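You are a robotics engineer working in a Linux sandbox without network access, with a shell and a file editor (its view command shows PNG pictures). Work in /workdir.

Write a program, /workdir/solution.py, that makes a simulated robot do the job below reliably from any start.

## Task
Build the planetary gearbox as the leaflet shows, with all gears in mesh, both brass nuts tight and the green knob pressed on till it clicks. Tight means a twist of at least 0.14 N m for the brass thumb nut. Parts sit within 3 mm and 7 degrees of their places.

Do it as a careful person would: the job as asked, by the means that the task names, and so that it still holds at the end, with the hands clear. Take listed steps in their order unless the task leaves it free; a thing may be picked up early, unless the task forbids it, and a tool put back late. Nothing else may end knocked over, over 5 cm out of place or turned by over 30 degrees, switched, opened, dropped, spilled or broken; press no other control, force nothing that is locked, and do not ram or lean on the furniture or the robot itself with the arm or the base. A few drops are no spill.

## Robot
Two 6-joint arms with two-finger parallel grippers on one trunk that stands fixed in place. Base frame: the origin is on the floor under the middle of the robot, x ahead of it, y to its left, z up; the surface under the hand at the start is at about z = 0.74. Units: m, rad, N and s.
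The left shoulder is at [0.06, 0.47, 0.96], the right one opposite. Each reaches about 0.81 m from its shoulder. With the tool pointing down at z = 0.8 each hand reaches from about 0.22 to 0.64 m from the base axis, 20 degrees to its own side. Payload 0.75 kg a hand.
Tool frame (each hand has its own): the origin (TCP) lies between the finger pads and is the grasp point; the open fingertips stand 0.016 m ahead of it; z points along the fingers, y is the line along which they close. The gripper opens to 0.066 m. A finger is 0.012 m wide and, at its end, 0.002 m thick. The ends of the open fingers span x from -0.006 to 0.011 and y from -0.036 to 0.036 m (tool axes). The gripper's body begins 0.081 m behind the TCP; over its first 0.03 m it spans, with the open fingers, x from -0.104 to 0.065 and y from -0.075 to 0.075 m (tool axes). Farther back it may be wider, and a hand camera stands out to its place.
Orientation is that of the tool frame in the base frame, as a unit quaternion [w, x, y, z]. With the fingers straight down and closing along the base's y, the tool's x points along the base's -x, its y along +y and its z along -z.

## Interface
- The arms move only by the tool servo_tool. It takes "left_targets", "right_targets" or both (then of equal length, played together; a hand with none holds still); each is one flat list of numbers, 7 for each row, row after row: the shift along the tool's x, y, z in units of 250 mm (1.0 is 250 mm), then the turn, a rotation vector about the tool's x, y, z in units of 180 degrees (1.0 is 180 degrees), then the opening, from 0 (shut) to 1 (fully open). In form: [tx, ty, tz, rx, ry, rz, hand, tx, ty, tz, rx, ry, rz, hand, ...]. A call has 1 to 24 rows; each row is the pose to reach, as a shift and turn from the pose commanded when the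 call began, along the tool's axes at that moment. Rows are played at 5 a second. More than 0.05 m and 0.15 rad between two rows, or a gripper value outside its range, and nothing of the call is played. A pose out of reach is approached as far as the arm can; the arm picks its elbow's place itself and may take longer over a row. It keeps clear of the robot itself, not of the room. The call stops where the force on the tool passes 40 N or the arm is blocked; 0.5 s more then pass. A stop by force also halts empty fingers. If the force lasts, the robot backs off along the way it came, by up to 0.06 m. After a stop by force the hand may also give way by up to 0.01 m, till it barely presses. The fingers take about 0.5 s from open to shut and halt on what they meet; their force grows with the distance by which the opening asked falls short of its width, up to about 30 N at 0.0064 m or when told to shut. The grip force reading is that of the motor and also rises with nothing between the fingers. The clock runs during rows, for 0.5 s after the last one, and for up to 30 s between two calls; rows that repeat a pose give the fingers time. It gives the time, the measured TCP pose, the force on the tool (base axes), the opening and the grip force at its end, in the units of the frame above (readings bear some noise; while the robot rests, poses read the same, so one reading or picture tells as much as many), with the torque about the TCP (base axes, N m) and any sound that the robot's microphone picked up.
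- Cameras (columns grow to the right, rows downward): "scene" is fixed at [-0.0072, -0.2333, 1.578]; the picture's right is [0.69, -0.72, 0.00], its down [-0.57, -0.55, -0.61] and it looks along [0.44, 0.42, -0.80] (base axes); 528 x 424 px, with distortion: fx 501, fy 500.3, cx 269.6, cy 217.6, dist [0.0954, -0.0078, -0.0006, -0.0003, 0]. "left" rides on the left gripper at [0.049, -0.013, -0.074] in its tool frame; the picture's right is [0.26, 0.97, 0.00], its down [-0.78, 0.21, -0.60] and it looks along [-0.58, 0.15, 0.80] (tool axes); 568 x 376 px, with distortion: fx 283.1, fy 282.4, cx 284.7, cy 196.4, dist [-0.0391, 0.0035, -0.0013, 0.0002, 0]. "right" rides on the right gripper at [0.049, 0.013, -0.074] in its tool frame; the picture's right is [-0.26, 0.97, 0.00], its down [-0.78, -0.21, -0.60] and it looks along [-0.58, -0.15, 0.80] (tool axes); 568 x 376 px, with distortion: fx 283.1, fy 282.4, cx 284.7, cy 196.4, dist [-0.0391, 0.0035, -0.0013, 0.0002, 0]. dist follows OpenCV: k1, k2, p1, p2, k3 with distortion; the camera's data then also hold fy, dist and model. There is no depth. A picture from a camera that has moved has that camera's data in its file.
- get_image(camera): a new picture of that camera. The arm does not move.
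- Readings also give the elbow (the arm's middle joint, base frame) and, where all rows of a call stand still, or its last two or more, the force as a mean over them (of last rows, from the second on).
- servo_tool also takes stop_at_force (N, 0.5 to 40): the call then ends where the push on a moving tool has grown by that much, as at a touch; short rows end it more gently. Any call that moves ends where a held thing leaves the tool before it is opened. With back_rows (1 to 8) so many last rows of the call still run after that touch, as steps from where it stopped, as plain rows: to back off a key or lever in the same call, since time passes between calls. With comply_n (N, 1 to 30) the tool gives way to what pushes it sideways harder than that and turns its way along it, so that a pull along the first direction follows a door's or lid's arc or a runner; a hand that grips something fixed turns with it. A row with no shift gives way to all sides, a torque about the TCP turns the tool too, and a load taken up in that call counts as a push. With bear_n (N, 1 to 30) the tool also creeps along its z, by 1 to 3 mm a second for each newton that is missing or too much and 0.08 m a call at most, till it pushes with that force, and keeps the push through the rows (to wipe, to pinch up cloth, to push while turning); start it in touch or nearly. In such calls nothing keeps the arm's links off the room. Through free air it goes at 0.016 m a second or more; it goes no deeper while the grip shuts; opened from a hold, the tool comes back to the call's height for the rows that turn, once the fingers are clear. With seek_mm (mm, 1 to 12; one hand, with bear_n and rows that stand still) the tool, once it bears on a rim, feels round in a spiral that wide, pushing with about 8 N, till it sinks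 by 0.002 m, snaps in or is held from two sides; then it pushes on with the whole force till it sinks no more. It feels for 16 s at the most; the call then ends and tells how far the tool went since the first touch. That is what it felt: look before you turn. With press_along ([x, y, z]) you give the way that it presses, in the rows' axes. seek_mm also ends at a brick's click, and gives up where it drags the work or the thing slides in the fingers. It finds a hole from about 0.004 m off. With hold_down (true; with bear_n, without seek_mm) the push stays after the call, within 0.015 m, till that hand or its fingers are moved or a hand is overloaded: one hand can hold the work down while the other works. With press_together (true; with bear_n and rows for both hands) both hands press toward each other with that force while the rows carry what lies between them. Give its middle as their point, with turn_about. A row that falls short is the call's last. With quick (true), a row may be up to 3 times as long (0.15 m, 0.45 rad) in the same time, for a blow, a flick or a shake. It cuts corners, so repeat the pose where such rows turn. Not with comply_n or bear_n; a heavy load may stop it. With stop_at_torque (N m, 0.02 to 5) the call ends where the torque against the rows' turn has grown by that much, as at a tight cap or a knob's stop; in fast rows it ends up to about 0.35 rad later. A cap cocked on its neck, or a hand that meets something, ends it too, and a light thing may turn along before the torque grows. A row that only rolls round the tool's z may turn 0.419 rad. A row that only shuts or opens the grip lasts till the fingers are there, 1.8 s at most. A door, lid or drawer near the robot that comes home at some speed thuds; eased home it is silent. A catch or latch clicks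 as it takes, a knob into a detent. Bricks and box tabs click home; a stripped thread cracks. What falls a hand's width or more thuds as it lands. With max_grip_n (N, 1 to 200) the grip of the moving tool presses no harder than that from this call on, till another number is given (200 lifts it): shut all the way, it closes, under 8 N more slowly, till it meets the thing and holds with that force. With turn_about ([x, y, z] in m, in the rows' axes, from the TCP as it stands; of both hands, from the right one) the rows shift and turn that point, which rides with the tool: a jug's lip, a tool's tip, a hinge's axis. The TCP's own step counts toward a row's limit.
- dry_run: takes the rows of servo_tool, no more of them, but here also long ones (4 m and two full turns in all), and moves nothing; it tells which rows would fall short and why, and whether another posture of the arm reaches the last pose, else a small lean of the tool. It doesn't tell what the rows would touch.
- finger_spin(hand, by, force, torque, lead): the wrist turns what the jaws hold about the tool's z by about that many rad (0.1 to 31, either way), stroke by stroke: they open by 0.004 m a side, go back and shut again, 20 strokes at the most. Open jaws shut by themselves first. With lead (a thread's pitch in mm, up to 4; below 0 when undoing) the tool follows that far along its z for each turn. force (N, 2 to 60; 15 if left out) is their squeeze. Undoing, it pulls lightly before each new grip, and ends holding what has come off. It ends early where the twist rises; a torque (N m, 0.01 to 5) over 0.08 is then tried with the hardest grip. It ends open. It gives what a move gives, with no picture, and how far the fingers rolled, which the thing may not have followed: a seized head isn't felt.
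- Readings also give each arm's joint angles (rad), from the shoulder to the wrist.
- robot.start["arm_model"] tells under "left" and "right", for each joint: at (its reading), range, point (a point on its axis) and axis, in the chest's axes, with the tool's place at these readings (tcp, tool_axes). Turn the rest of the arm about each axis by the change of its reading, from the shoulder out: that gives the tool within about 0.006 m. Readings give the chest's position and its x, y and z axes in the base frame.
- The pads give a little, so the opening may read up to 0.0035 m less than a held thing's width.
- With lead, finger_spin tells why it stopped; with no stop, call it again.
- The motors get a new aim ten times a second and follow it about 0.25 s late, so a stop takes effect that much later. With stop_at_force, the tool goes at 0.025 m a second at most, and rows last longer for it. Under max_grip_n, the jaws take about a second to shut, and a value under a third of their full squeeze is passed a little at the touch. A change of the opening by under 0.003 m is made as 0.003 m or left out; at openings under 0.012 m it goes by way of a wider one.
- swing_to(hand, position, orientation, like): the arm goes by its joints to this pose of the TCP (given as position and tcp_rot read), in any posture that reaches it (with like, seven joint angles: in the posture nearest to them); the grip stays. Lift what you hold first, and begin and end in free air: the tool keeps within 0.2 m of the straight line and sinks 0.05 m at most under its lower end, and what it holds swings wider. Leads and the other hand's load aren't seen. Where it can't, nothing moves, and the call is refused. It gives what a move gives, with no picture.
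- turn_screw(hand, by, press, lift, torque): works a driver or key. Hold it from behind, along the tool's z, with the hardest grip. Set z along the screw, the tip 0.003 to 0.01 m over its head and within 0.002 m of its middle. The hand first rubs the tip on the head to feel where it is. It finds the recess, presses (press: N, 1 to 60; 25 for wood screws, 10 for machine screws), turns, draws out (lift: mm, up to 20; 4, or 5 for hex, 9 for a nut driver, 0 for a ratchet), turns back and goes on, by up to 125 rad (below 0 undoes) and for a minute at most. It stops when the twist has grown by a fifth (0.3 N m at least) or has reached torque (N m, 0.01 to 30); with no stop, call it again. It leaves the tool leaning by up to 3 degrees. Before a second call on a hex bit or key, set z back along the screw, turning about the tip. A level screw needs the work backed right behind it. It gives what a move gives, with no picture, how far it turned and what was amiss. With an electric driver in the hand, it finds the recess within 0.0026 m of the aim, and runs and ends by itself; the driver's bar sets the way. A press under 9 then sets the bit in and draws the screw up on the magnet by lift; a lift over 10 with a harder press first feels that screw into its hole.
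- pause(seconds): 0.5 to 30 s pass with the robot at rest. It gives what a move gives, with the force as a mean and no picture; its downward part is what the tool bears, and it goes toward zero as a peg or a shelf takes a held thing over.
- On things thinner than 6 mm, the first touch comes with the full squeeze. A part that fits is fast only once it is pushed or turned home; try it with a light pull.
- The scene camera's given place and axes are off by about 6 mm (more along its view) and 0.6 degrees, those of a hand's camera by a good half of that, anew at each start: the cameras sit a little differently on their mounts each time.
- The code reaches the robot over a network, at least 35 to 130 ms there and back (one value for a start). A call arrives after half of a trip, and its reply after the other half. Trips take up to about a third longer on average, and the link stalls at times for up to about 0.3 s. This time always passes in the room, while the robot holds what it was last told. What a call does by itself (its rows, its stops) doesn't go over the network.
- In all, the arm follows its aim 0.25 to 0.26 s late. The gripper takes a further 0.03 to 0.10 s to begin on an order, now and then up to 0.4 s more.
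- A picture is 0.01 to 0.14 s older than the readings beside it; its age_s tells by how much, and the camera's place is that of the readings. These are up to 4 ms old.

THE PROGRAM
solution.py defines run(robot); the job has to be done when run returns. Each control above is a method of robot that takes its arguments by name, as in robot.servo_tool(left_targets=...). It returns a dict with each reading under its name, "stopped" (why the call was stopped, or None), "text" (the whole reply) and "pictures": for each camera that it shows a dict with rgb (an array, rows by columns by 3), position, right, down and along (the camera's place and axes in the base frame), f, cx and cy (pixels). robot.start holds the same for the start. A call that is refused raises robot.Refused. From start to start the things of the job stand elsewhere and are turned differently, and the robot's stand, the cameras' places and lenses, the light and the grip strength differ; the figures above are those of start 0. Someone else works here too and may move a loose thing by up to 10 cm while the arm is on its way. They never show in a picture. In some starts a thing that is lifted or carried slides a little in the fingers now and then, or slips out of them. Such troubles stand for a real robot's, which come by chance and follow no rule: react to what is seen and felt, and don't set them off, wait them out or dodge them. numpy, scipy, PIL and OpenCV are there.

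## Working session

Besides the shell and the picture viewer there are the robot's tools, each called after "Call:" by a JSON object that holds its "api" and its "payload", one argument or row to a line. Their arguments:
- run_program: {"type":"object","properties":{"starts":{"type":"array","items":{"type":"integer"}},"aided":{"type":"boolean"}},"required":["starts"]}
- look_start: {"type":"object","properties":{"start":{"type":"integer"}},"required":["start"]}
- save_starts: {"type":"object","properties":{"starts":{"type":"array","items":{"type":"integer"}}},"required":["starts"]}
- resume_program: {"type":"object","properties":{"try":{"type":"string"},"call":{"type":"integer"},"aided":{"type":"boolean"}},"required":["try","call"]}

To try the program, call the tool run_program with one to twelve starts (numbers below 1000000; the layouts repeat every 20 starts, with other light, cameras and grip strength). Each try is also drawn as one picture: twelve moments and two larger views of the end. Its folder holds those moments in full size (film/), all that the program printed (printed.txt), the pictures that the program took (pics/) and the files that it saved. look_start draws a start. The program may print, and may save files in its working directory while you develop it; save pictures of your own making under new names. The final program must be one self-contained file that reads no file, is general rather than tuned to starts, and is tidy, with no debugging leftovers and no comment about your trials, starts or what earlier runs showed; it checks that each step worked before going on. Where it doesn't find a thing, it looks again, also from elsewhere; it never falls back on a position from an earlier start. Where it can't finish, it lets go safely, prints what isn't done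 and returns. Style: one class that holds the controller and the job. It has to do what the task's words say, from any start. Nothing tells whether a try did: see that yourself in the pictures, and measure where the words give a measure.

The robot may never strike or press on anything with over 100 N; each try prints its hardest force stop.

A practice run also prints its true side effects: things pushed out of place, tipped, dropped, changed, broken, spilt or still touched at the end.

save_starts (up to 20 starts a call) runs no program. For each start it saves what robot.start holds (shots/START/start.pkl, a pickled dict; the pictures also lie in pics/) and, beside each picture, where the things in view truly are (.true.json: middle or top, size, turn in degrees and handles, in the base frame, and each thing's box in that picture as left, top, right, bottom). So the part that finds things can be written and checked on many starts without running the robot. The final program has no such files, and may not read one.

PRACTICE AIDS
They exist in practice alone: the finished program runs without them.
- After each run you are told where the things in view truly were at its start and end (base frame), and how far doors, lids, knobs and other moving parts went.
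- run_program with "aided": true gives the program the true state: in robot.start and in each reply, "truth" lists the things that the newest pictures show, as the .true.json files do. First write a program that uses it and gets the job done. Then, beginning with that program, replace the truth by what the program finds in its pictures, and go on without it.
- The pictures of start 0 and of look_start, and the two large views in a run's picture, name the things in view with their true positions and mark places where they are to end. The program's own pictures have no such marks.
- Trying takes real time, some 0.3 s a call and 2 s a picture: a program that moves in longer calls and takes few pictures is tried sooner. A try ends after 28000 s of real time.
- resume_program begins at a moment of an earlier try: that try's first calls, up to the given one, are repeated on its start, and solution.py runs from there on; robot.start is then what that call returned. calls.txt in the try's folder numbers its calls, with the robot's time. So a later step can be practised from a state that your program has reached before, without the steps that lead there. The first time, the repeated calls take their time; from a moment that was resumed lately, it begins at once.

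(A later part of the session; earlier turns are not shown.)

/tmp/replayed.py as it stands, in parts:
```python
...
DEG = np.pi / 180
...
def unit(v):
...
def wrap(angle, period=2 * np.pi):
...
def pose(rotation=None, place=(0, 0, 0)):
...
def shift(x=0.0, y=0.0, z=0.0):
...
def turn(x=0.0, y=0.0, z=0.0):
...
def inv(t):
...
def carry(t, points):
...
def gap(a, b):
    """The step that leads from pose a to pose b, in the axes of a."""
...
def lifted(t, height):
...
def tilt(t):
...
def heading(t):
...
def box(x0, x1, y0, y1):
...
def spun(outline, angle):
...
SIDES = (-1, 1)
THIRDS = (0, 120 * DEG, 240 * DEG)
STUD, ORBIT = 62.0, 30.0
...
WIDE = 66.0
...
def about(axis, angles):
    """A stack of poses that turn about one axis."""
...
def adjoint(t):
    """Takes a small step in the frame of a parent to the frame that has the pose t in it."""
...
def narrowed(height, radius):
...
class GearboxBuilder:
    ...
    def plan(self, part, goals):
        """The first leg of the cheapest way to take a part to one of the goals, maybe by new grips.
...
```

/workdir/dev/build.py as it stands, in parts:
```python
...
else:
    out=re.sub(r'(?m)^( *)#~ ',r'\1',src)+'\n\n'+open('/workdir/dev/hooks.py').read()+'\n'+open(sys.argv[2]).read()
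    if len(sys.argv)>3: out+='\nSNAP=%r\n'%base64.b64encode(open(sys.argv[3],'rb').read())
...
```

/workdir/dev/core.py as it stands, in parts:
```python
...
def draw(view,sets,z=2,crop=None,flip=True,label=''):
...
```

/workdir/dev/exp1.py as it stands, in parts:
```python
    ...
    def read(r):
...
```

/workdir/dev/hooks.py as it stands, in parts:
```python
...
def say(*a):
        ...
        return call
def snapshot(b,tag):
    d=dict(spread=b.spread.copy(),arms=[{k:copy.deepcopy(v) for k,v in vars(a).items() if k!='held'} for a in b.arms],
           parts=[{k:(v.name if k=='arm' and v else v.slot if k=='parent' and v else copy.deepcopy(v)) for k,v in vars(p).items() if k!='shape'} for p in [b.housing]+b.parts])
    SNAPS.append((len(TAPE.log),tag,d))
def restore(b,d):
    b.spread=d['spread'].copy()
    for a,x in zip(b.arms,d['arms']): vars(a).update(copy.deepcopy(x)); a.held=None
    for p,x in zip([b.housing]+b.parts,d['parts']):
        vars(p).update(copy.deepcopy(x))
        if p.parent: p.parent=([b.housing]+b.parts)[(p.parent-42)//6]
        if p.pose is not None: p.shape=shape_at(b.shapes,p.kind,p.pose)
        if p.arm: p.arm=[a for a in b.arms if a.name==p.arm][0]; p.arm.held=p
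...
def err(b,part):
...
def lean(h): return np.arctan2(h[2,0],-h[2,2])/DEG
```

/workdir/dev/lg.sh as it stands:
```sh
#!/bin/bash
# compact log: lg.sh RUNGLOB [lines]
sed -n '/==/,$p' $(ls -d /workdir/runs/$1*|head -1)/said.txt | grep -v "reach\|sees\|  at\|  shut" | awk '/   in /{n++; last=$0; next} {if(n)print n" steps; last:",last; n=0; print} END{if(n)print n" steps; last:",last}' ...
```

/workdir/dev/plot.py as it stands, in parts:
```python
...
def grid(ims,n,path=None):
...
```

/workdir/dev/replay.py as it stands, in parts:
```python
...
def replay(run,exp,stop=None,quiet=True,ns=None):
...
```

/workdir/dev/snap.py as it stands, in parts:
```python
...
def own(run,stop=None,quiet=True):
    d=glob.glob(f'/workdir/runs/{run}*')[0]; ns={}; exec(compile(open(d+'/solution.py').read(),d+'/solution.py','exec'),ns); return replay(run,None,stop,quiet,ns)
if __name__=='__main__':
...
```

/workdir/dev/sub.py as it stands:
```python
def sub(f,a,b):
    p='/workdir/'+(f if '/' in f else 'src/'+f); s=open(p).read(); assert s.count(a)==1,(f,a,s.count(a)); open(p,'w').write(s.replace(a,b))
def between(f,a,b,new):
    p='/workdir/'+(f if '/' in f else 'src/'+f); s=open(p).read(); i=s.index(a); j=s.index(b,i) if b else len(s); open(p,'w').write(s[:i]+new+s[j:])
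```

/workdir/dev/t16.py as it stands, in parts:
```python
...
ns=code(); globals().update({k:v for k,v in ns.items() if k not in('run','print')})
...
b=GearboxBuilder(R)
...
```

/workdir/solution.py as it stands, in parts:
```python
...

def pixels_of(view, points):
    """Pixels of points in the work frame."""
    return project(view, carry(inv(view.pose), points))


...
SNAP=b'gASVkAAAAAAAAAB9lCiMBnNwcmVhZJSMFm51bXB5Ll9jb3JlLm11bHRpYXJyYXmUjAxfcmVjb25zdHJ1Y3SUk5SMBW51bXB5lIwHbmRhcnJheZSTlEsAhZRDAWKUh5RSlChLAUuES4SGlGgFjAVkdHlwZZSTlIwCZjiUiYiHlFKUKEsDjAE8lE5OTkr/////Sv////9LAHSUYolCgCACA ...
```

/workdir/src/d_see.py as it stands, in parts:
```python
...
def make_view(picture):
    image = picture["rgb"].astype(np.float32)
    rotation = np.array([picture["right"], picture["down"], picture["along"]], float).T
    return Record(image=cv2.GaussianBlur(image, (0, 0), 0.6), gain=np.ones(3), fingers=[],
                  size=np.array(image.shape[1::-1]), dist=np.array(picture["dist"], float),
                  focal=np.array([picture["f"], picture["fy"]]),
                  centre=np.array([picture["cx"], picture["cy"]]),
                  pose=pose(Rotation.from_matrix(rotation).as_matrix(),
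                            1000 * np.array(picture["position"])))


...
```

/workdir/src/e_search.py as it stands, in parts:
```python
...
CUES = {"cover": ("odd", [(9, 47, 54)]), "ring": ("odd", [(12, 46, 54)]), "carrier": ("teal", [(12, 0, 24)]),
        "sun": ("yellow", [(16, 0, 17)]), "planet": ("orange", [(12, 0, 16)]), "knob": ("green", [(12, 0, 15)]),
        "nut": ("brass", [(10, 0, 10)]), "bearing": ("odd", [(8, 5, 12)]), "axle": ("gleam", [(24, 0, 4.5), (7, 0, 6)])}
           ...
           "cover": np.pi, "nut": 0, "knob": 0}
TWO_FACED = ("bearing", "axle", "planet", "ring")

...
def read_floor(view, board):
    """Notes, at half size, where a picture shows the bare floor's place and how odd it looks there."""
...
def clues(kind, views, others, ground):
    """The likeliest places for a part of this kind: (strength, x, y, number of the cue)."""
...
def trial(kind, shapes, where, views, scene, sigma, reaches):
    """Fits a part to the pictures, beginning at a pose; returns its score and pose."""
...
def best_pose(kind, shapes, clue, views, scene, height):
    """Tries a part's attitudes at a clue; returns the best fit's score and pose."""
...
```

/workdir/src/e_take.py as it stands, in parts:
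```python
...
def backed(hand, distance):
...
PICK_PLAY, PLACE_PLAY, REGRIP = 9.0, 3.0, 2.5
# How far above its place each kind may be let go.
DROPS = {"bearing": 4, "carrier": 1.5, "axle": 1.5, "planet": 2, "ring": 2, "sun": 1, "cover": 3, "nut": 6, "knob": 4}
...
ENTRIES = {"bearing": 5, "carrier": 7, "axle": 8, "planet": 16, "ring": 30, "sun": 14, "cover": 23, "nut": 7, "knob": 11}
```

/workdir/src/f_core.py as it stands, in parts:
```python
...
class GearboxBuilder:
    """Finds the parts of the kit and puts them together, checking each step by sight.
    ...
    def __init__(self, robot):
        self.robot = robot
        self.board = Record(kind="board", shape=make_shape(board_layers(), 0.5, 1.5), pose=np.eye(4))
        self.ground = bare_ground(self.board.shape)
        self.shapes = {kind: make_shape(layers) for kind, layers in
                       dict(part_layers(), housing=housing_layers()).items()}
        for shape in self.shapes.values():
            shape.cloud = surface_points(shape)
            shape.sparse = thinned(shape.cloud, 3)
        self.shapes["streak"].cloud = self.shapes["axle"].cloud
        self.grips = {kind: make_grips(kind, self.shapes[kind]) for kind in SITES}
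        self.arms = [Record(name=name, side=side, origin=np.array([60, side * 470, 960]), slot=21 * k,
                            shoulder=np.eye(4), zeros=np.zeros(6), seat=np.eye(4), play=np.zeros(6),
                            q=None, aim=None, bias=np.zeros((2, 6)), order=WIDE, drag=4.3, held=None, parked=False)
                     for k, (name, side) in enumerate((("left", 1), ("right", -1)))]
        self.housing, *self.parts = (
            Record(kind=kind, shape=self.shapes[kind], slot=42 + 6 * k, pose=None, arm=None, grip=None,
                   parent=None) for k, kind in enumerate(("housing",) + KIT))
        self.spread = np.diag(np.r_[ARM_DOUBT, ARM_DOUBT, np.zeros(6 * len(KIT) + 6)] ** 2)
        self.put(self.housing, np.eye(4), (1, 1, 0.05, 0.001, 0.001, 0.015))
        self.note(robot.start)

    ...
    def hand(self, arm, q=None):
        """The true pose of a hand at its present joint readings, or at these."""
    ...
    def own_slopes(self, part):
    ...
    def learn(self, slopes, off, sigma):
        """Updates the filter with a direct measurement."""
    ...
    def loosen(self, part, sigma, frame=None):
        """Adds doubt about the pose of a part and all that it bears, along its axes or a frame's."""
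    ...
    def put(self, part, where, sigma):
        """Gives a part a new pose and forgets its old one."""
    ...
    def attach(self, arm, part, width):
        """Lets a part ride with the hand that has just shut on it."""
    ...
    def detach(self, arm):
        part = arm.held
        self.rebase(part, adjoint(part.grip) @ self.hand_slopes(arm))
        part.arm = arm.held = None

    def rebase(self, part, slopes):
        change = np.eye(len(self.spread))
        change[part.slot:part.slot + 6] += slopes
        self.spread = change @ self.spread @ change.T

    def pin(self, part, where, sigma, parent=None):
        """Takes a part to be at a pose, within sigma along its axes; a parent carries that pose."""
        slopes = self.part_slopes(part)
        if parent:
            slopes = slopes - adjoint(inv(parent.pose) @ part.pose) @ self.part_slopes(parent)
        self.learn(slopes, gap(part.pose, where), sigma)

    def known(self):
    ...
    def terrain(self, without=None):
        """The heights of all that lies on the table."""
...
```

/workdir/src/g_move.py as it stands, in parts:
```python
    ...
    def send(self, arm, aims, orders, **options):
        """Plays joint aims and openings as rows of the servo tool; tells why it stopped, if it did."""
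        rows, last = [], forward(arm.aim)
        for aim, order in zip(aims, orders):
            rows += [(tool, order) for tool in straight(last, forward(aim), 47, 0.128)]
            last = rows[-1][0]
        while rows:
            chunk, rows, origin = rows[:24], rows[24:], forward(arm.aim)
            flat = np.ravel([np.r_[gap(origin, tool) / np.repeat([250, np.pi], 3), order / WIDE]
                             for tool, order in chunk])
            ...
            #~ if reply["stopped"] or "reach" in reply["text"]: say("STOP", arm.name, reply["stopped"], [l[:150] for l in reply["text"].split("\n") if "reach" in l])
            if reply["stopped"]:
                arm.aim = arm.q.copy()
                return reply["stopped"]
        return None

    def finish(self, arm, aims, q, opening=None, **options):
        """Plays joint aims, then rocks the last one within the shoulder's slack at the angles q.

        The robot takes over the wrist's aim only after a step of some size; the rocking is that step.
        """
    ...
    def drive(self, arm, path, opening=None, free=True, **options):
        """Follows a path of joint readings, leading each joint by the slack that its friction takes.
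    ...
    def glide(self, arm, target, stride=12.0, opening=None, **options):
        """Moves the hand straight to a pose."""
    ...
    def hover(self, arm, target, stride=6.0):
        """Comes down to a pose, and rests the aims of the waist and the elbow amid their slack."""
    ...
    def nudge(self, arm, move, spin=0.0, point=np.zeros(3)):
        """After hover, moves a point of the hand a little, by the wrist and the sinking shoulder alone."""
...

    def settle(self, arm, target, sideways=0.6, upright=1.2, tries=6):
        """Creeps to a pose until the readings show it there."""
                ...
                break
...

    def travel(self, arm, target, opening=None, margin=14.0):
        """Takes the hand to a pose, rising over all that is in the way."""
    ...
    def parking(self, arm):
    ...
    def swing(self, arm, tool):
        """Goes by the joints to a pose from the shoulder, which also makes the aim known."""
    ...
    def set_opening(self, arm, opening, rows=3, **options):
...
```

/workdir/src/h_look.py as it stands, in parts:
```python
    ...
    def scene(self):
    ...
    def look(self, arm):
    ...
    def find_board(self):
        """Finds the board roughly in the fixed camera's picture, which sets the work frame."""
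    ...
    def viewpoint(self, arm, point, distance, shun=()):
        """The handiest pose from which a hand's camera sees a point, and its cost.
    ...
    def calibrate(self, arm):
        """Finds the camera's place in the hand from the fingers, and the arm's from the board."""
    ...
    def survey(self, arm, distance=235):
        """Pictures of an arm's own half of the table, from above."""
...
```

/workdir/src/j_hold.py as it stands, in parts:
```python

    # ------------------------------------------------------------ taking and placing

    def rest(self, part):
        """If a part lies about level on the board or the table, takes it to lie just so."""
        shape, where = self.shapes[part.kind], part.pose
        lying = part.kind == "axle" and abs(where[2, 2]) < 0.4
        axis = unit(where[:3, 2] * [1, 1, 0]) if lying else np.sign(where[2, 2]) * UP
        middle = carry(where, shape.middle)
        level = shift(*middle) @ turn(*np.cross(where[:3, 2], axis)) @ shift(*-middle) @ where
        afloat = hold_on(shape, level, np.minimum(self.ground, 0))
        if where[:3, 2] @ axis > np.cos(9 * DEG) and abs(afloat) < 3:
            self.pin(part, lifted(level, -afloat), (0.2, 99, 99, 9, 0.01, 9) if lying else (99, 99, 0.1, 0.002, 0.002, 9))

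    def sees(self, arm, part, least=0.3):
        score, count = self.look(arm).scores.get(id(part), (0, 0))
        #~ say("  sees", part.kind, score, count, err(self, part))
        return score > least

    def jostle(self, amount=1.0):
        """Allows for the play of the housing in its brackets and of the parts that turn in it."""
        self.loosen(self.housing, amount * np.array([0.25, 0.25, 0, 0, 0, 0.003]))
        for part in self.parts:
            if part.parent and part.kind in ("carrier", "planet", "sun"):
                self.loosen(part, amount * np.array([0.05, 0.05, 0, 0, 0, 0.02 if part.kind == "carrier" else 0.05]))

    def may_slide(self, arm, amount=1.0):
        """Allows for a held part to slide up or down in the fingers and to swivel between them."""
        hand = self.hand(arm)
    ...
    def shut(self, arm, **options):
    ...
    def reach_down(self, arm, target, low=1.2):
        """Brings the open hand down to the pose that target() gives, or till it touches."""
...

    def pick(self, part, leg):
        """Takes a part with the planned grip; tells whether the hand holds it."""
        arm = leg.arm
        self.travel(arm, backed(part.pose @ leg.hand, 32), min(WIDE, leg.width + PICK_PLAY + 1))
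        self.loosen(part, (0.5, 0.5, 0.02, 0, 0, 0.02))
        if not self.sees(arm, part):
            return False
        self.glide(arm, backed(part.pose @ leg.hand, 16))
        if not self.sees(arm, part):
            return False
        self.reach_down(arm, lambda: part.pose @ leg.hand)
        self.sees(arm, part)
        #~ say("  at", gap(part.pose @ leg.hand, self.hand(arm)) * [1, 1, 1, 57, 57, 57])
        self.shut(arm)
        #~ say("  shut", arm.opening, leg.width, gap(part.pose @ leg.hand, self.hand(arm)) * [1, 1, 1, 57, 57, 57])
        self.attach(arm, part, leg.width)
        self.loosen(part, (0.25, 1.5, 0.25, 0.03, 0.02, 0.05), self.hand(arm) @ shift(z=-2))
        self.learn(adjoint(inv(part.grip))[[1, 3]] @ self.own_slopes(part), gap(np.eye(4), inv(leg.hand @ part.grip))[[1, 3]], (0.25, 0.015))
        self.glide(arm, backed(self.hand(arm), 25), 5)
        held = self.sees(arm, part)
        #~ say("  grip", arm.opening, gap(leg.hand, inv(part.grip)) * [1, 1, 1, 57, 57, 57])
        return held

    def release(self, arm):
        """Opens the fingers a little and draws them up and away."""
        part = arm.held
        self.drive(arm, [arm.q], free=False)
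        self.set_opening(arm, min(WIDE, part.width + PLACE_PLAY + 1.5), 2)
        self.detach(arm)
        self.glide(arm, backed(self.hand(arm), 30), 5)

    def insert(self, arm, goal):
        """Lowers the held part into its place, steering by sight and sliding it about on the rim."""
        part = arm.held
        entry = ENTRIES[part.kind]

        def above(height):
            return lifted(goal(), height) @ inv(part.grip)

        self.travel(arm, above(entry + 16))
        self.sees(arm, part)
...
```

```bash
cd /workdir && PYTHONPATH=dev python - <<'EOF'
from sub import *
sub('src/d_see.py','gain=np.ones(3), fingers=[],','gain=np.ones(3), fingers=[], bare=None,')
sub('src/g_move.py','''            if reply["stopped"]:
                arm.aim = arm.q.copy()
                return reply["stopped"]
''','''            if reply["stopped"]:
                arm.aim = arm.q.copy()
            if arm.held and arm.opening < 0.5 * arm.held.width:
                part = self.detach(arm)
                self.forget(part)
                raise RuntimeError(f"the {part.kind} slipped out of the fingers")
            if reply["stopped"]:
                return reply["stopped"]
''')
between('src/g_move.py','    def settle(','    def travel(','')
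sub('src/f_core.py','''        part.arm = arm.held = None
''','''        part.arm = arm.held = None
        return part

    def forget(self, part):
        part.last, part.pose, part.parent = carry(part.pose, part.shape.middle), None, None

    def reframe(self, part, likeness):
        """Moves a part's frame to one in which it looks the same."""
        self.rebase(part, (adjoint(likeness) - np.eye(6)) @ self.own_slopes(part))
        part.pose = part.pose @ likeness
        if part.arm:
            part.grip = part.grip @ likeness
''')
sub('src/f_core.py','parent=None) for k','parent=None, last=None, score=0.0) for k')
sub('src/e_take.py','''# How far above''','''# The turn by which the seat of a kind repeats, where its turn matters.
KEYED = {"planet": 30 * DEG, "ring": np.pi, "sun": 30 * DEG, "cover": np.pi}
# How far above''')
s=open('src/j_hold.py').read()
rest=s[s.index('    def rest('):s.index('    def sees(')].replace('np.minimum(self.ground, 0))','narrowed(np.minimum(self.ground, 0), 2))')
open('src/i_find.py','w').write('''
    # ------------------------------------------------------------ finding

'''+rest+'''    def settle_on(self, part, score, where):
        self.put(part, where, (1.5, 1.5, 1.5, 0.08, 0.08, 0.08))
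        self.rest(part)
        part.score = score

    def views_of(self, points, distance):
        """Pictures of these points, each from another side."""
        views, shun = [], []
        arm = min(self.arms, key=lambda arm: self.viewpoint(arm, points[0], distance)[1] + 0.3 * arm.parked)
        for point in points:
            where, cost = self.viewpoint(arm, point, distance, shun)
            if cost < 20:
                self.travel(arm, where, WIDE)
                views.append(self.look(arm))
                shun.append(unit(point - views[-1].pose[:3, 3]))
        return views

    def candidates(self, part, views, count, near=None):
        """Fits of a part at the likeliest places that these pictures show, the best first."""
        for view in views:
            if view.bare is None:
                read_floor(view, self.board)
        others = [other for other in self.known() if other is not part]
        found = clues(part.kind, views, others, self.ground)
        if near is not None:
            found = [clue for clue in found if 6 < np.hypot(*(clue[1:3] - near[:2])) < 45]
            found = [(1, *near[:2], cue) for cue in range(len(CUES[part.kind][1]))] + found
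        fits = [best_pose(part.kind, self.shapes, clue, views, [self.board] + others, self.terrain(without=part))
                for clue in found[:count]]
        return sorted(fits, key=lambda found: -found[0])

    def inspect(self, part):
        """Takes a close look at where a part is thought to be, and fits it anew; tells if it is there."""
        spot = carry(part.pose, part.shape.middle)
        self.loosen(part, (1, 1, 1, 0.05, 0.05, 0.05))
        views = self.views_of([spot] * 2, 135 + part.shape.hi[1])
        others = [other for other in self.scene() if other is not part]
        fits = [trial(part.kind, self.shapes, part.pose, views, others, (1, 1, 1, 0.03, 0.03, 0.03), (4, 2.5))]
        fits += self.candidates(part, views, 2 + (part.kind == "axle"), spot)
        score, where = max(fits, key=lambda found: found[0])
        #~ old = part.pose; part.pose = where; say("  inspect", part.kind, np.array([f[0] for f in fits]), err(self, part)); part.pose = old
        if score < PLAUSIBLE:
            self.forget(part)
            return False
        self.settle_on(part, score, where)
        return True

    def wider_views(self, part):
        """Ever wider sets of pictures in which to look for a part."""
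        if part.last is not None:
            around = [np.r_[np.minimum(part.last[:2] + offset, (90, 999)), 0] for offset in spun(box(-45, 45, -45, 45), 0.8)]
            yield self.views_of(around, 250)
        yield self.overview
        for distance in (235, 190):
            self.overview = [view for arm in self.arms for view in self.survey(arm, distance)]
            yield self.overview

    def locate(self, part):
        """Makes sure of where a part lies, and searches for it if it is not where it was."""
        if part.pose is not None and self.inspect(part):
            return
        last = part.last
        for views in self.wider_views(part):
            for score, where in self.candidates(part, views, 8 if part.kind == "axle" else 4)[:3]:
                if score > 0.5 * PLAUSIBLE:
                    self.settle_on(part, score, where)
                    if self.inspect(part):
                        return
        part.last = last
        raise RuntimeError(f"the {part.kind} is nowhere to be seen")

    def take_stock(self):
        """Calibrates both arms, surveys the table and finds all the parts."""
        for arm in self.arms:
            self.swing(arm, self.parking(arm))
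            arm.parked = True
        self.find_board()
        self.overview = [view for arm in self.arms[::-1] for view in [self.calibrate(arm)] + self.survey(arm)]
        for kind in CUES:
            parts = [part for part in self.parts if part.kind == kind]
            fits = self.candidates(parts[0], self.overview, len(parts) + (6 if kind == "axle" else 1))
            for part, (score, where) in zip(parts, fits):
                if score > 0.5 * PLAUSIBLE:
                    self.settle_on(part, score, where)
                    #~ say("found", kind, score, err(self, part))
''')
open('src/j_hold.py','w').write('''
    # ------------------------------------------------------------ taking and placing

    def sees(self, arm, part, least=0.3):
        score, count = self.look(arm).scores.get(id(part), (0, 0))
        #~ say("  sees", part.kind, score, count, err(self, part))
        return score > least

    def track(self, arm):
        """Follows the held part by sight; where it has slid too far for that, fits it anew."""
        part, view = arm.held, self.look(arm)
        score, count = view.scores.get(id(part), (0, 0))
        #~ say("  sees", part.kind, score, count, err(self, part))
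        if score < 0.65 * part.score:
            pinch, others = self.hand(arm) @ shift(z=-3), [body for body in self.scene() if body is not part]
            guesses = [lifted(pinch, -drop) @ turn(y=angle * DEG) @ inv(pinch) @ part.pose
                       for drop in (0, -3, 4) for angle in (0, -9, 9, -20, 20, -35, 35)]
            fits = [trial(part.kind, self.shapes, where, [view], others, (2, 2, 2, 0.08, 0.08, 0.08), (8, 4, 2.5))
                    for where in guesses]
            best, where = max(fits, key=lambda found: found[0])
            #~ say("  regain", score, part.score, best, fits[0][0], gap(part.pose, where) * [1, 1, 1, 57, 57, 57])
            if best > max(1.25 * score, 0.65 * part.score):
                self.put(part, where, (1, 1, 1, 0.04, 0.04, 0.04))
                part.grip, score = inv(self.hand(arm)) @ where, best
        part.score += 0.2 * (score - part.score)

'''+s[s.index('    def jostle('):s.index('    def pick(')]+'''    def pick(self, part, leg):
        """Takes a part with the planned grip."""
        arm = leg.arm
        self.travel(arm, backed(part.pose @ leg.hand, 32), min(WIDE, leg.width + PICK_PLAY + 1))
        self.loosen(part, (0.5, 0.5, 0.02, 0, 0, 0.02))
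        there = self.sees(arm, part, 0.22)
        if there:
            self.glide(arm, backed(part.pose @ leg.hand, 16))
        if not there or not self.sees(arm, part, 0.22):
            raise RuntimeError(f"the {part.kind} is not where it was")
        self.reach_down(arm, lambda: part.pose @ leg.hand)
        self.sees(arm, part)
        #~ say("  at", gap(part.pose @ leg.hand, self.hand(arm)) * [1, 1, 1, 57, 57, 57])
        self.shut(arm)
        #~ say("  shut", arm.opening, leg.width, gap(part.pose @ leg.hand, self.hand(arm)) * [1, 1, 1, 57, 57, 57])
        if not leg.width - 3.8 < arm.opening < leg.width + 1.5:
            self.set_opening(arm, min(WIDE, leg.width + PICK_PLAY))
            raise RuntimeError(f"the fingers did not close on the {part.kind} as planned")
        self.attach(arm, part, leg.width)
        self.loosen(part, (0.25, 1.5, 0.25, 0.03, 0.02, 0.05), self.hand(arm) @ shift(z=-2))
        self.learn(adjoint(inv(part.grip))[[1, 3]] @ self.own_slopes(part),
                   gap(np.eye(4), inv(leg.hand @ part.grip))[[1, 3]], (0.25, 0.015))
        self.glide(arm, backed(self.hand(arm), 25), 5)
        self.may_slide(arm, 2)
        part.score *= 0.6
        self.track(arm)
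        #~ say("  grip", arm.opening, gap(leg.hand, inv(part.grip)) * [1, 1, 1, 57, 57, 57])

    def release(self, arm):
        """Opens the fingers a little and draws them up and away."""
        self.drive(arm, [arm.q], free=False)
        self.set_opening(arm, min(WIDE, arm.held.width + PLACE_PLAY + 1.5), 2)
        part = self.detach(arm)
        self.glide(arm, backed(self.hand(arm), 30), 5)
        self.loosen(part, (1, 1, 2, 0.05, 0.05, 0.05))

    def bring(self, arm, place, height):
        """Carries the held part to a height above a place."""
        self.travel(arm, lifted(place, height) @ inv(arm.held.grip))
        self.may_slide(arm, 3)
        self.track(arm)

    def set_down(self, arm, place):
        part = arm.held
        self.bring(arm, place, 20)
        self.reach_down(arm, lambda: place @ inv(part.grip))
        self.release(arm)

    def fetch(self, part):
        """Gets a part into a hand, in a grip that suits its seat; returns that seat."""
        for _ in range(5):
            if not part.arm:
                self.locate(part)
                leg = self.plan(part, self.seats(part))
                if not leg:
                    raise RuntimeError(f"no hand can take the {part.kind}")
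                #~ say("==", part.kind, leg.arm.name, lean(part.pose @ leg.hand), leg.cost, leg.final, leg.hand[:3, 3])
                self.pick(part, leg)
            leg = self.plan(part, self.seats(part))
            if not leg:
                raise RuntimeError(f"the {part.kind} cannot be put down")
            #~ say("  place", leg.cost, leg.final, leg.place[:3, 3], lean(leg.place @ leg.likeness @ inv(part.grip)))
            self.reframe(part, inv(leg.likeness))
            if leg.final:
                return lifted(leg.place, -DROPS[part.kind])
            self.set_down(part.arm, leg.place)
        raise RuntimeError(f"found no good grip on the {part.kind}")

    def insert(self, arm, seat):
        """Lowers the held part into its seat, steering by sight and sliding it about on the rim."""
        part = arm.held
        entry = ENTRIES[part.kind]
        self.bring(arm, seat, entry + 16)
        for _ in range(3):
            self.hover(arm, lifted(self.home(part), entry + 7) @ inv(part.grip))
            stuck = 0
            for _ in range(40):
                pressure = self.pressure(arm)
                self.jostle(1 if part.pose[2, 3] - seat[2, 3] < entry + 2 else 0.1)
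                self.may_slide(arm, 1 if pressure > 1 else 0.3)
                self.track(arm)
                goal = self.home(part)
                off = goal[:3, 3] - part.pose[:3, 3]
                height, spin = -off[2], heading(goal @ inv(part.pose))
                stuck = stuck + 1 if pressure > 1.8 else 0
                #~ say("   in", off[:2], height, spin * 57, "tilt", tilt(inv(goal) @ part.pose) * 57, "F", pressure, stuck)
                guided = height < entry - 1.3
                if height < 0.6 or guided and stuck >= 3 and height < DROPS[part.kind] + 0.5:
                    return
                if stuck > 14:
                    break
                seek = 0.35 * np.sqrt(max(stuck - 2, 0)) * np.array([np.cos(1.9 * stuck), np.sin(1.9 * stuck)])
                wait = entry + 0.8 < height < entry + 3.5 and np.hypot(*off[:2]) > 1.0
                sink = 0 if wait or pressure > 3 else 1.2 if stuck else 2.5
                self.nudge(arm, np.r_[(0.9 if stuck else 0.65) * (off[:2] + seek), -sink], 0.6 * spin, part.grip[:3, 3])
            if height < entry - 4:
                return
        raise RuntimeError(f"the {part.kind} does not go in")
''')
open('src/k_job.py','w').write('''
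    # ------------------------------------------------------------ the job

    def of_kind(self, kind):
        return [part for part in self.parts if part.kind == kind]

    def bearer(self, part):
        kind = {"axle": "carrier", "planet": "carrier", "knob": "sun"}.get(part.kind)
        return self.of_kind(kind)[0] if kind else self.housing

    def bearing_of(self, part):
        """The direction in which a part lies from the middle of the housing, and its turn there."""
        local = inv(self.housing.pose) @ part.pose
        return np.arctan2(local[1, 3], local[0, 3]), heading(local)

    def seats(self, part):
        """The poses that a part may take in the gearbox, with its teeth set to mesh."""
        kind, base = part.kind, self.bearer(part).pose
        if kind == "carrier":
            seats = shift(z=7) @ about(2, np.arange(0, 120, 10) * DEG)
        elif kind == "axle":
            seats = about(2, THIRDS) @ shift(ORBIT, 0, 9)
        elif kind == "planet":
            phase = 15 * DEG - 3 * heading(inv(self.housing.pose) @ base)
            seats = about(2, THIRDS) @ shift(ORBIT, 0, 17) @ turn(z=phase)
        elif kind == "sun":
            phases = [2 * way - spin + 15 * DEG for way, spin in map(self.bearing_of, self.of_kind("planet"))]
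            seats = [shift(z=17) @ turn(z=np.angle(np.exp(12j * np.array(phases)).sum()) / 12)]
        elif kind == "nut":
            seats = [shift(0, side * STUD, 47) for side in SIDES]
        else:
            seats = [shift(z={"bearing": 6, "ring": 24, "cover": 38, "knob": 35.5}[kind])]
        taken = [other.pose[:2, 3] for other in self.of_kind(kind) if other.parent and other is not part]
        return np.array([seat for seat in base @ np.array(seats)
                         if all(np.hypot(*(seat[:2, 3] - place)) > 15 for place in taken)])

    def home(self, part):
        """The seat nearest to a part, facing as nearly like the part as it may."""
        seat = min(self.seats(part), key=lambda seat: np.hypot(*(seat[:2, 3] - part.pose[:2, 3])))
        spin = heading(inv(seat) @ part.pose)
        return seat @ turn(z=spin - (wrap(spin, KEYED[part.kind]) if part.kind in KEYED else 0))

    def confirm(self, arm, part):
        """Checks by sight that a part which was let go sits in its seat."""
        for second_look in (False, True):
            if second_look:
                self.loosen(part, (1, 1, 2, 0.05, 0.05, 0.05))
                self.views_of([self.home(part)[:3, 3]] * 2, 135 + part.shape.hi[1])
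                arm = min(self.arms, key=lambda arm: arm.parked)
            seen, off = self.sees(arm, part, 0.2), gap(self.home(part), part.pose)
            #~ say("  left", seen, off * [1, 1, 1, 57, 57, 57])
            if seen and np.hypot(*off[:2]) < 2.2 and -4 < off[2] < 2.2 and np.hypot(*off[3:5]) < 6 * DEG:
                self.pin(part, self.home(part), (0.1, 0.1, 0.1, 0.005, 0.005, 9), self.bearer(part))
                part.parent = self.bearer(part)
                return
        raise RuntimeError(f"the {part.kind} does not sit in its place")

    def check_teeth(self):
        """Marks the planet as undone whose teeth would stand most in the ring's way, if any do."""
        self.jostle(2)
        self.views_of([carry(self.housing.pose, (0, 0, 38))] * 2, 150)
        misses = [abs(heading(inv(self.home(planet)) @ planet.pose)) for planet in self.of_kind("planet")]
        #~ say("  teeth", 15 * np.array(misses))
        if max(misses) > 5.5 * DEG:
            self.of_kind("planet")[np.argmax(misses)].parent = None
            raise RuntimeError("a planet's teeth are in the ring's way")

    def mount(self, part):
        if part.kind == "ring" and not part.arm:
            self.check_teeth()
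        seat = self.fetch(part)
        arm = part.arm
        #~ snapshot(self, "held " + part.kind); self.seat_now = seat
        self.insert(arm, seat)
        #~ snapshot(self, "in " + part.kind)
        if part.kind == "nut":
            self.screw_down(arm)
        elif part.kind == "knob":
            self.press_on(arm)
        self.release(arm)
        self.confirm(arm, part)
        #~ snapshot(self, part.kind)

    def recover(self):
        """After a mishap, lifts the working hand clear."""
        for arm in self.arms:
            if not arm.parked:
                self.glide(arm, backed(self.hand(arm), 30), 5)

    def assemble(self):
        """Mounts the parts in the leaflet's order, trying again after mishaps."""
        mishaps = 0
        while True:
            todo = [part for part in self.parts if not part.parent]
            if not todo:
                return
            try:
                self.mount(todo[0])
            except RuntimeError as trouble:
                print(f"Trying again: {trouble}.")
                #~ say("TROUBLE", trouble); snapshot(self, "trouble")
                mishaps += 1
                if mishaps > 6:
                    raise
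                self.recover()
''')
sub('src/e_search.py','TWO_FACED = ','PLAUSIBLE = 0.36  # the least score at which a close look takes a part to be there\nTWO_FACED = ')
sub('dev/hooks.py',"def snapshot(b,tag):\n    d=dict(","def snapshot(b,tag):\n    say('SNAP',tag)\n    d=dict(")
sub('dev/hooks.py',"    b.spread=d['spread'].copy()\n","    b.spread=d['spread'].copy(); b.overview=[]\n")
open('dev/e_all.py','w').write('''def stop(b,arm): raise SystemError('stop here')
GearboxBuilder.screw_down=GearboxBuilder.press_on=stop
def experiment(b):
    if not SNAP: b.take_stock(); snapshot(b,'found')
    b.assemble()
''')
EOF
sed -i 's#sed -n ./==/,$p. #cat #; s#reach\\|sees\\|  at\\|  shut#reach\\|sees\\|  at\\|  shut\\|SNAP\\|found\\|calib\\|board\\|  grip#' dev/lg.sh; cat dev/lg.sh
python dev/snap.py 022 ring; python dev/build.py dev dev/e_all.py
```

```text
#!/bin/bash
# compact log: lg.sh RUNGLOB [lines]
cat $(ls -d /workdir/runs/$1*|head -1)/said.txt | grep -v "reach\|sees\|  at\|  shut\|SNAP\|found\|calib\|board\|  grip" | awk '/   in /{n++; last=$0; next} {if(n)print n" steps; last:",last; n=0; print} END{if(n)print n" steps; last:",last}' | tr -s ' ' | cut -c1-130 | tail -${2:-70}
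022_start100 call 451
1953 lines
```

Call:
{"api": "run_program", "payload": {
  "starts": [100,105],
  "aided": true
}}

```text
start 100: the program ran to its end; ended at 925 s after 505 calls; force stops 0; side effects: none; picture: runs/023_start100/film.png
truly, at the start (base frame, m): black ball bearing middle [0.417, 0.338, 0.756], turned -141.0 degrees; teal planet carrier middle [0.385, 0.493, 0.753], turned -149.0 degrees; steel planet axle middle [0.465, 0.373, 0.764], turned -114.0 degrees; orange planet gear middle [0.333, 0.175, 0.753], turned 175.0 degrees; steel planet axle middle [0.354, 0.391, 0.764], turned 77.0 degrees; orange planet gear middle [0.445, -0.005, 0.759], turned -90.0 degrees; steel planet axle middle [0.489, 0.478, 0.764], turned -87.0 degrees; orange planet gear middle [0.445, -0.06, 0.759], turned -90.0 degrees; grey ring gear middle [0.542, 0.365, 0.759], turned -90.0 degrees; yellow sun gear middle [0.441, -0.171, 0.762], turned -170.0 degrees; white gearbox cover middle [0.565, -0.018, 0.758], turned -117.0 degrees; brass thumb nut middle [0.336, 0.219, 0.746], turned 175.0 degrees; brass thumb nut middle [0.352, -0.02, 0.758], turned -16.0 degrees; green drive knob middle [0.359, -0.086, 0.759], turned -1.0 degrees; black gearbox housing middle [0.48, 0.17, 0.779], turned -90.0 degrees; gearbox kit board middle [0.48, 0.17, 0.75], turned -90.0 degrees
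truly, at the end (base frame, m): teal planet carrier middle [0.488, 0.17, 0.768], turned -88.0 degrees; orange planet gear middle [0.332, 0.175, 0.753], turned 175.0 degrees; steel planet axle middle [0.354, 0.391, 0.764], turned 77.0 degrees; orange planet gear middle [0.445, -0.005, 0.759], turned -90.0 degrees; orange planet gear middle [0.445, -0.06, 0.759], turned -90.0 degrees; grey ring gear middle [0.542, 0.365, 0.759], turned -90.0 degrees; yellow sun gear middle [0.441, -0.171, 0.762], turned -170.0 degrees; white gearbox cover middle [0.565, -0.02, 0.758], turned -117.0 degrees; brass thumb nut middle [0.336, 0.219, 0.746], turned 175.0 degrees; brass thumb nut middle [0.352, -0.02, 0.758], turned -15.0 degrees; green drive knob middle [0.359, -0.086, 0.759], turned -1.0 degrees; black gearbox housing middle [0.48, 0.17, 0.779], turned -90.0 degrees; gearbox kit board middle [0.48, 0.17, 0.75], turned -90.0 degrees; leaflet middle [0.769, 0.218, 0.873], turned -89.0 degrees
Trying again: the axle does not sit in its place.
Trying again: the axle is nowhere to be seen.
Trying again: the axle is nowhere to be seen.
Trying again: the fingers did not close on the axle as planned.
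Trying again: the fingers did not close on the axle as planned.
Trying again: the fingers did not close on the axle as planned.
Trying again: the fingers did not close on the axle as planned.

  File "solution.py", line 1920, in run
    experiment(B)
    ~~~~~~~~~~^^^
  File "solution.py", line 1953, in experiment
    b.assemble()
    ~~~~~~~~~~^^
  File "solution.py", line 1872, in assemble
    self.mount(todo[0])
    ~~~~~~~~~~^^^^^^^^^
  File "solution.py", line 1845, in mount
    seat = self.fetch(part)
  File "solution.py", line 1734, in fetch
    self.pick(part, leg)
    ~~~~~~~~~^^^^^^^^^^^
  File "solution.py", line 1694, in pick
    raise RuntimeError(f"the fingers did not close on the {part.kind} as planned")
RuntimeError: the fingers did not close on the axle as planned

calls 505 cpu 92

start 105: the program ran to its end; ended at 1440 s after 747 calls; force stops 0; side effects: none; picture: runs/023_start105/film.png
truly, at the start (base frame, m): black ball bearing middle [0.55, 0.358, 0.756], turned -19.0 degrees; teal planet carrier middle [0.473, 0.386, 0.76], turned 11.0 degrees; steel planet axle middle [0.529, 0.312, 0.764], turned -135.0 degrees; orange planet gear middle [0.468, 0.193, 0.759], turned 90.0 degrees; steel planet axle middle [0.48, 0.244, 0.764], turned 34.0 degrees; orange planet gear middle [0.495, -0.105, 0.759], turned -90.0 degrees; steel planet axle middle [0.395, 0.139, 0.752], turned -123.0 degrees; orange planet gear middle [0.495, -0.16, 0.759], turned -90.0 degrees; grey ring gear middle [0.632, 0.265, 0.759], turned 177.0 degrees; yellow sun gear middle [0.412, -0.235, 0.775], turned 13.0 degrees; white gearbox cover middle [0.617, -0.134, 0.758], turned 151.0 degrees; brass thumb nut middle [0.361, 0.033, 0.746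], turned -164.0 degrees; brass thumb nut middle [0.432, -0.115, 0.758], turned -90.0 degrees; green drive knob middle [0.423, -0.172, 0.759], turned 173.0 degrees; black gearbox housing middle [0.53, 0.07, 0.779], turned -90.0 degrees; gearbox kit board middle [0.53, 0.07, 0.75], turned -90.0 degrees
truly, at the end (base frame, m): black ball bearing middle [0.53, 0.069, 0.762], turned 1.0 degrees; teal planet carrier middle [0.534, 0.063, 0.767], turned -150.0 degrees; steel planet axle middle [0.545, 0.095, 0.78], turned -34.0 degrees; orange planet gear middle [0.468, 0.193, 0.759], turned 90.0 degrees; steel planet axle middle [0.5, 0.07, 0.78], turned -94.0 degrees; orange planet gear middle [0.495, -0.105, 0.759], turned -90.0 degrees; steel planet axle middle [0.395, 0.139, 0.752], turned -123.0 degrees; orange planet gear middle [0.495, -0.16, 0.759], turned -90.0 degrees; grey ring gear middle [0.632, 0.265, 0.759], turned 177.0 degrees; white gearbox cover middle [0.617, -0.134, 0.758], turned 151.0 degrees; brass thumb nut middle [0.361, 0.033, 0.746], turned -164.0 degrees; green drive knob middle [0.423, -0.172, 0.759], turned 173.0 degrees; black gearbox housing middle [0.53, 0.07, 0.779], turned -90.0 degrees; gearbox kit board middle [0.53, 0.07, 0.75], turned -90.0 degrees; leaflet middle [0.823, 0.044, 0.873], turned -90.0 degrees
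Trying again: the axle does not sit in its place.
Trying again: the axle is nowhere to be seen.
Trying again: the axle is nowhere to be seen.
Trying again: the axle is nowhere to be seen.
Trying again: the axle is nowhere to be seen.
Trying again: the axle is nowhere to be seen.
Trying again: the axle is nowhere to be seen.
Traceback (most recent call last):
  File "solution.py", line 1920, in run
    experiment(B)
    ~~~~~~~~~~^^^
  File "solution.py", line 1953, in experiment
    b.assemble()
    ~~~~~~~~~~^^
  File "solution.py", line 1872, in assemble
    self.mount(todo[0])
    ~~~~~~~~~~^^^^^^^^^
  File "solution.py", line 1845, in mount
    seat = self.fetch(part)
  File "solution.py", line 1729, in fetch
    self.locate(part)
    ~~~~~~~~~~~^^^^^^
  File "solution.py", line 1515, in locate
    raise RuntimeError(f"the {part.kind} is nowhere to be seen")
RuntimeError: the axle is nowhere to be seen

calls 747 cpu 142
```

```bash
cd /workdir && for r in 023_start100 023_start105; do grep found runs/$r/said.txt | tr -s ' ' | cut -d' ' -f3,4 | tr '\n' ' '; echo; dev/lg.sh $r 200 | head -26; grep -B16 -m1 TROUBLE runs/$r/said.txt | tr -s ' '; done
```

```text
cover 0.70 ring 0.67 carrier 0.75 sun 0.50 planet 0.65 planet 0.64 planet 0.56 knob 0.72 nut 0.68 nut 0.62 bearing 0.65 axle 0.65 axle 0.59 axle 0.58 found 
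[56] inspect bearing [0.67 0.66 0.17] err [ 0. 0. -0.] true [-63. 168. 4.] tilt 1/0
[56] == bearing left 15.00 0.21 True [0.04 0.39 5.05]
[68] place 0.10 True [ 0.03 -0.26 10.01] 14.66
10 steps; last: [90] in [0.48 0.03] 1.02 -0.00 tilt 6.07 F 2.54 3
[94] left True [-0.36 0.06 0.41 0.66 5.29 -0. ]
[99] inspect carrier [0.56 0.58] err [-0.6 12.2 -3.3] true [-95. 323. 1.] tilt 16/16
[99] == carrier left 19.44 0.28 True [16.78 0. 9.51]
[112] place 0.13 True [-0.07 0.01 8.51] 5.37
8 steps; last: [130] in [ 0.6 -0.4] 0.18 -0.00 tilt 0.49 F -0.18 0
[134] left True [-0.71 0.3 -0.16 0.08 0.67 0. ]
[138] inspect axle [0.53 0.57 0.09 0.04] err [-0.1 0.3 -0.5] true [ 9. 308. 12.] tilt 1/0
[138] == axle left 15.00 0.21 True [-0.61 -0.21 14.59]
[151] place 0.10 True [29.78 -0.35 17.61] 14.79
[155] regain 0.21 0.36 0.22 0.10 [ 0.92 2.94 0.54 6.87 -2.82 -0.48]
4 steps; last: [161] in [0.22 0.36] 6.18 0.00 tilt 1.65 F 0.67 0
[163] regain 0.18 0.29 0.18 0.08 [ 3.78 8.68 -3.74 18.88 -11.98 -1.83]
1 steps; last: [163] in [-0.11 0.58] 3.84 -0.00 tilt 1.47 F -1.29 0
[165] regain 0 0.27 0.18 0.00 [ 2.43 8.5 -4.04 17.97 -9.56 -0.01]
1 steps; last: [165] in [-2.44 -7.67] -3.56 0.01 tilt 19.06 F -0.48 0
[169] left True [ 3.04 9.45 -4.38 19.28 -8.37 -0. ]
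[174] left True [ 1.05 6.05 -0.57 14.83 -0.96 0. ]
[174] TROUBLE the axle does not sit in its place
[179] inspect axle [0.33 0.35 0.17] err [ 0.6 0.2 -0.6] true [30. 1. 28.] tilt 2/0
[192] inspect axle [0.19 0.18 0.18 0.08] err [ 34.7 -164.1 -16.7] true [30. 1. 28.] tilt 4/0
[198] inspect axle [0.17 0.15 0.11 0.07] err [ 90.3 -118.8 -20.7] true [30. 1. 28.] tilt 2/0
[202] inspect axle [0.06 0.08 0.04 0.02] err [ 23.6 108.9 -0.1] true [-15. 203. 12.] tilt 0/0
[157] in [ 0.67 -0.11] 11.21 0.00 tilt 0.52 F 0.46 0
[159] sees axle 0.23 11 err [ 0.8 -0.1 -0.2] true [29. 0. 38.] tilt 1/0
[159] in [0.31 0.06] 9.72 0.00 tilt 0.79 F 0.95 0
[161] sees axle 0.25 13 err [ 0.1 -0.2 -0.8] true [30. 0. 35.] tilt 2/0
[161] in [0.22 0.36] 6.18 0.00 tilt 1.65 F 0.67 0
[163] sees axle 0.18 10 err [ 0.7 -1. -0.2] true [30. 1. 32.] tilt 2/1
[163] regain 0.18 0.29 0.18 0.08 [ 3.78 8.68 -3.74 18.88 -11.98 -1.83]
[163] in [-0.11 0.58] 3.84 -0.00 tilt 1.47 F -1.29 0
[165] sees axle 0 0 err [ 0.4 -0.7 -0.3] true [30. 1. 29.] tilt 2/1
[165] regain 0 0.27 0.18 0.00 [ 2.43 8.5 -4.04 17.97 -9.56 -0.01]
[165] in [-2.44 -7.67] -3.56 0.01 tilt 19.06 F -0.48 0
[165] SNAP in axle
[169] sees axle 0.44 22 err [ 1.8 5.3 -5.2] true [30. 1. 28.] tilt 21/0
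[169] left True [ 3.04 9.45 -4.38 19.28 -8.37 -0. ]
[174] sees axle 0.44 29 err [ 1. 2.7 -1.1] true [30. 1. 28.] tilt 15/0
[174] left True [ 1.05 6.05 -0.57 14.83 -0.96 0. ]
[174] TROUBLE the axle does not sit in its place
cover 0.70 ring 0.63 carrier 0.60 sun 0.58 planet 0.65 planet 0.64 planet 0.54 knob 0.70 nut 0.63 nut 0.56 bearing 0.58 axle 0.55 axle 0.55 axle 0.47 found 
[57] inspect bearing [0.53 0.57 0.12] err [ 0.5 -0. -0.6] true [ 20. 288. 4.] tilt 3/0
[57] == bearing left 15.00 0.20 True [ 0.06 -0.38 5.05]
[70] place 0.10 True [-0.04 -0.23 10.01] 15.66
8 steps; last: [88] in [-0.43 0.32] 2.28 -0.00 tilt 2.58 F 4.93 3
[92] left True [ 0.61 -0.26 1.78 -1.49 -1.28 -0. ]
[96] inspect carrier [0.57 0.59 0.58] err [-0.5 0.6 0.4] true [-57. 316. 8.] tilt 0/0
[96] == carrier left 15.00 0.20 True [ -8.18 -14.16 9.59]
[108] place 0.10 True [ 0.2 -0.33 8.49] 13.82
9 steps; last: [129] in [ 0.39 -0.34] 0.10 -0.00 tilt 0.64 F 0.40 0
[133] left True [ 0.02 -0.08 -0.01 -0.32 0.32 0. ]
[137] inspect axle [0.35 0.42 0.06] err [0.8 0.3 0.3] true [-50. 174. 12.] tilt 1/0
[137] == axle left 15.00 0.20 True [-0.42 0.49 14.59]
[149] place 0.10 True [-29.67 -1.17 17.52] 15.04
19 steps; last: [190] in [ 0.31 -0.17] 0.32 0.01 tilt 3.16 F 1.15 0
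[194] left True [ 0.87 -0.02 -1.38 -1.91 -2.75 0. ]
[198] inspect axle [0.38 0.39 0.05] err [-0.5 0. -1.9] true [ -1. 242. 12.] tilt 1/0
[198] == axle left 15.00 0.20 True [-0.65 0.04 14.59]
[210] place 0.10 True [13.22 26.81 17.45] 15.30
4 steps; last: [221] in [ 0.13 -0.05] 7.04 -0.01 tilt 3.07 F 0.30 0
[223] regain 0.16 0.25 0.22 0.07 [ 5.8 4.53 -0.35 10.52 -14.04 -0.41]
3 steps; last: [227] in [ 0.1 -5.69] 0.19 0.04 tilt 13.38 F 0.78 0
[231] left True [ 4.88 3.93 -0.45 9.2 -10.72 -0. ]
[237] left True [ 5.46 4.99 1.54 12.7 -13.08 0. ]
[237] TROUBLE the axle does not sit in its place
[243] inspect axle [0.23 0.15 0.11] err [-1.3 3.3 1.6] true [15. 25. 28.] tilt 16/0
[257] inspect axle [0.1 0.13 0.11 0.06] err [ 80.9 197.6 -15.2] true [15. 25. 28.] tilt 0/0
[219] sees axle 0.22 13 err [ 0.4 -0.2 -0.3] true [13. 27. 40.] tilt 3/0
[219] in [-0.61 0.73] 11.79 -0.00 tilt 2.69 F 1.60 0
[221] sees axle 0.18 13 err [ 0.4 -0.3 -1. ] true [12. 28. 36.] tilt 3/1
[221] in [ 0.13 -0.05] 7.04 -0.01 tilt 3.07 F 0.30 0
[223] sees axle 0.16 15 err [ 0.3 -0.4 -0.8] true [12. 28. 33.] tilt 3/1
[223] regain 0.16 0.25 0.22 0.07 [ 5.8 4.53 -0.35 10.52 -14.04 -0.41]
[223] in [ 0.63 -6.68] 3.47 0.03 tilt 14.53 F 1.10 0
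[225] sees axle 0.46 13 err [-0.6 3.6 -1.6] true [13. 26. 30.] tilt 14/1
[225] in [ 0.61 -5.92] 0.86 0.04 tilt 14.50 F 1.89 1
[227] sees axle 0.48 13 err [ 0.1 3.3 -2.2] true [15. 25. 30.] tilt 13/2
[227] in [ 0.1 -5.69] 0.19 0.04 tilt 13.38 F 0.78 0
[227] SNAP in axle
[231] sees axle 0.57 22 err [-0.7 3.5 -0.9] true [15. 25. 28.] tilt 14/0
[231] left True [ 4.88 3.93 -0.45 9.2 -10.72 -0. ]
[237] sees axle 0.30 51 err [-1.2 3.8 0.8] true [15. 25. 28.] tilt 18/0
[237] left True [ 5.46 4.99 1.54 12.7 -13.08 0. ]
[237] TROUBLE the axle does not sit in its place
```

```bash
cd /workdir && cat > dev/see.py <<'EOF'
"""see.py RUN KIND CALL,CALL,... [half size] [zoom]: crops round a part, without and with the model's edges"""
from snap import *
from core import draw
run,kind,calls=sys.argv[1],sys.argv[2],[int(c) for c in sys.argv[3].split(',')]; R=int(sys.argv[4]) if len(sys.argv)>4 else 40; Z=float(sys.argv[5]) if len(sys.argv)>5 else 2.5
d=glob.glob(f'/workdir/runs/{run}*')[0]; ns={}; exec(compile(open(d+'/solution.py').read(),d+'/solution.py','exec'),ns)
G=ns['GearboxBuilder']; old=G.match; A=[];Bm=[]
def match(b,view):
    v=old(b,view); n=len(ns['TAPE'].log)
    if n in calls:
        tip=b.hand(v.arm)[:3,3]; p=min([p for p in b.known() if p.kind==kind],key=lambda p:np.linalg.norm(p.pose[:3,3]-tip))
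        u,w=ns['pixels_of'](v,ns['carry'](p.pose,p.shape.middle)); c=(u-R,w-R,u+R,w+R)
        A.append(draw(v,[],Z,c,label=str(n))); Bm.append(draw(v,v.sets,Z,c))
    return v
G.match=match; replay(run,None,max(calls)+1,True,ns); grid(A+Bm,len(A),'/workdir/v/a.png')
EOF
python dev/see.py 023_start105 axle 198,209,213,221,225,231 45 2.4
```

```text
end of tape
```

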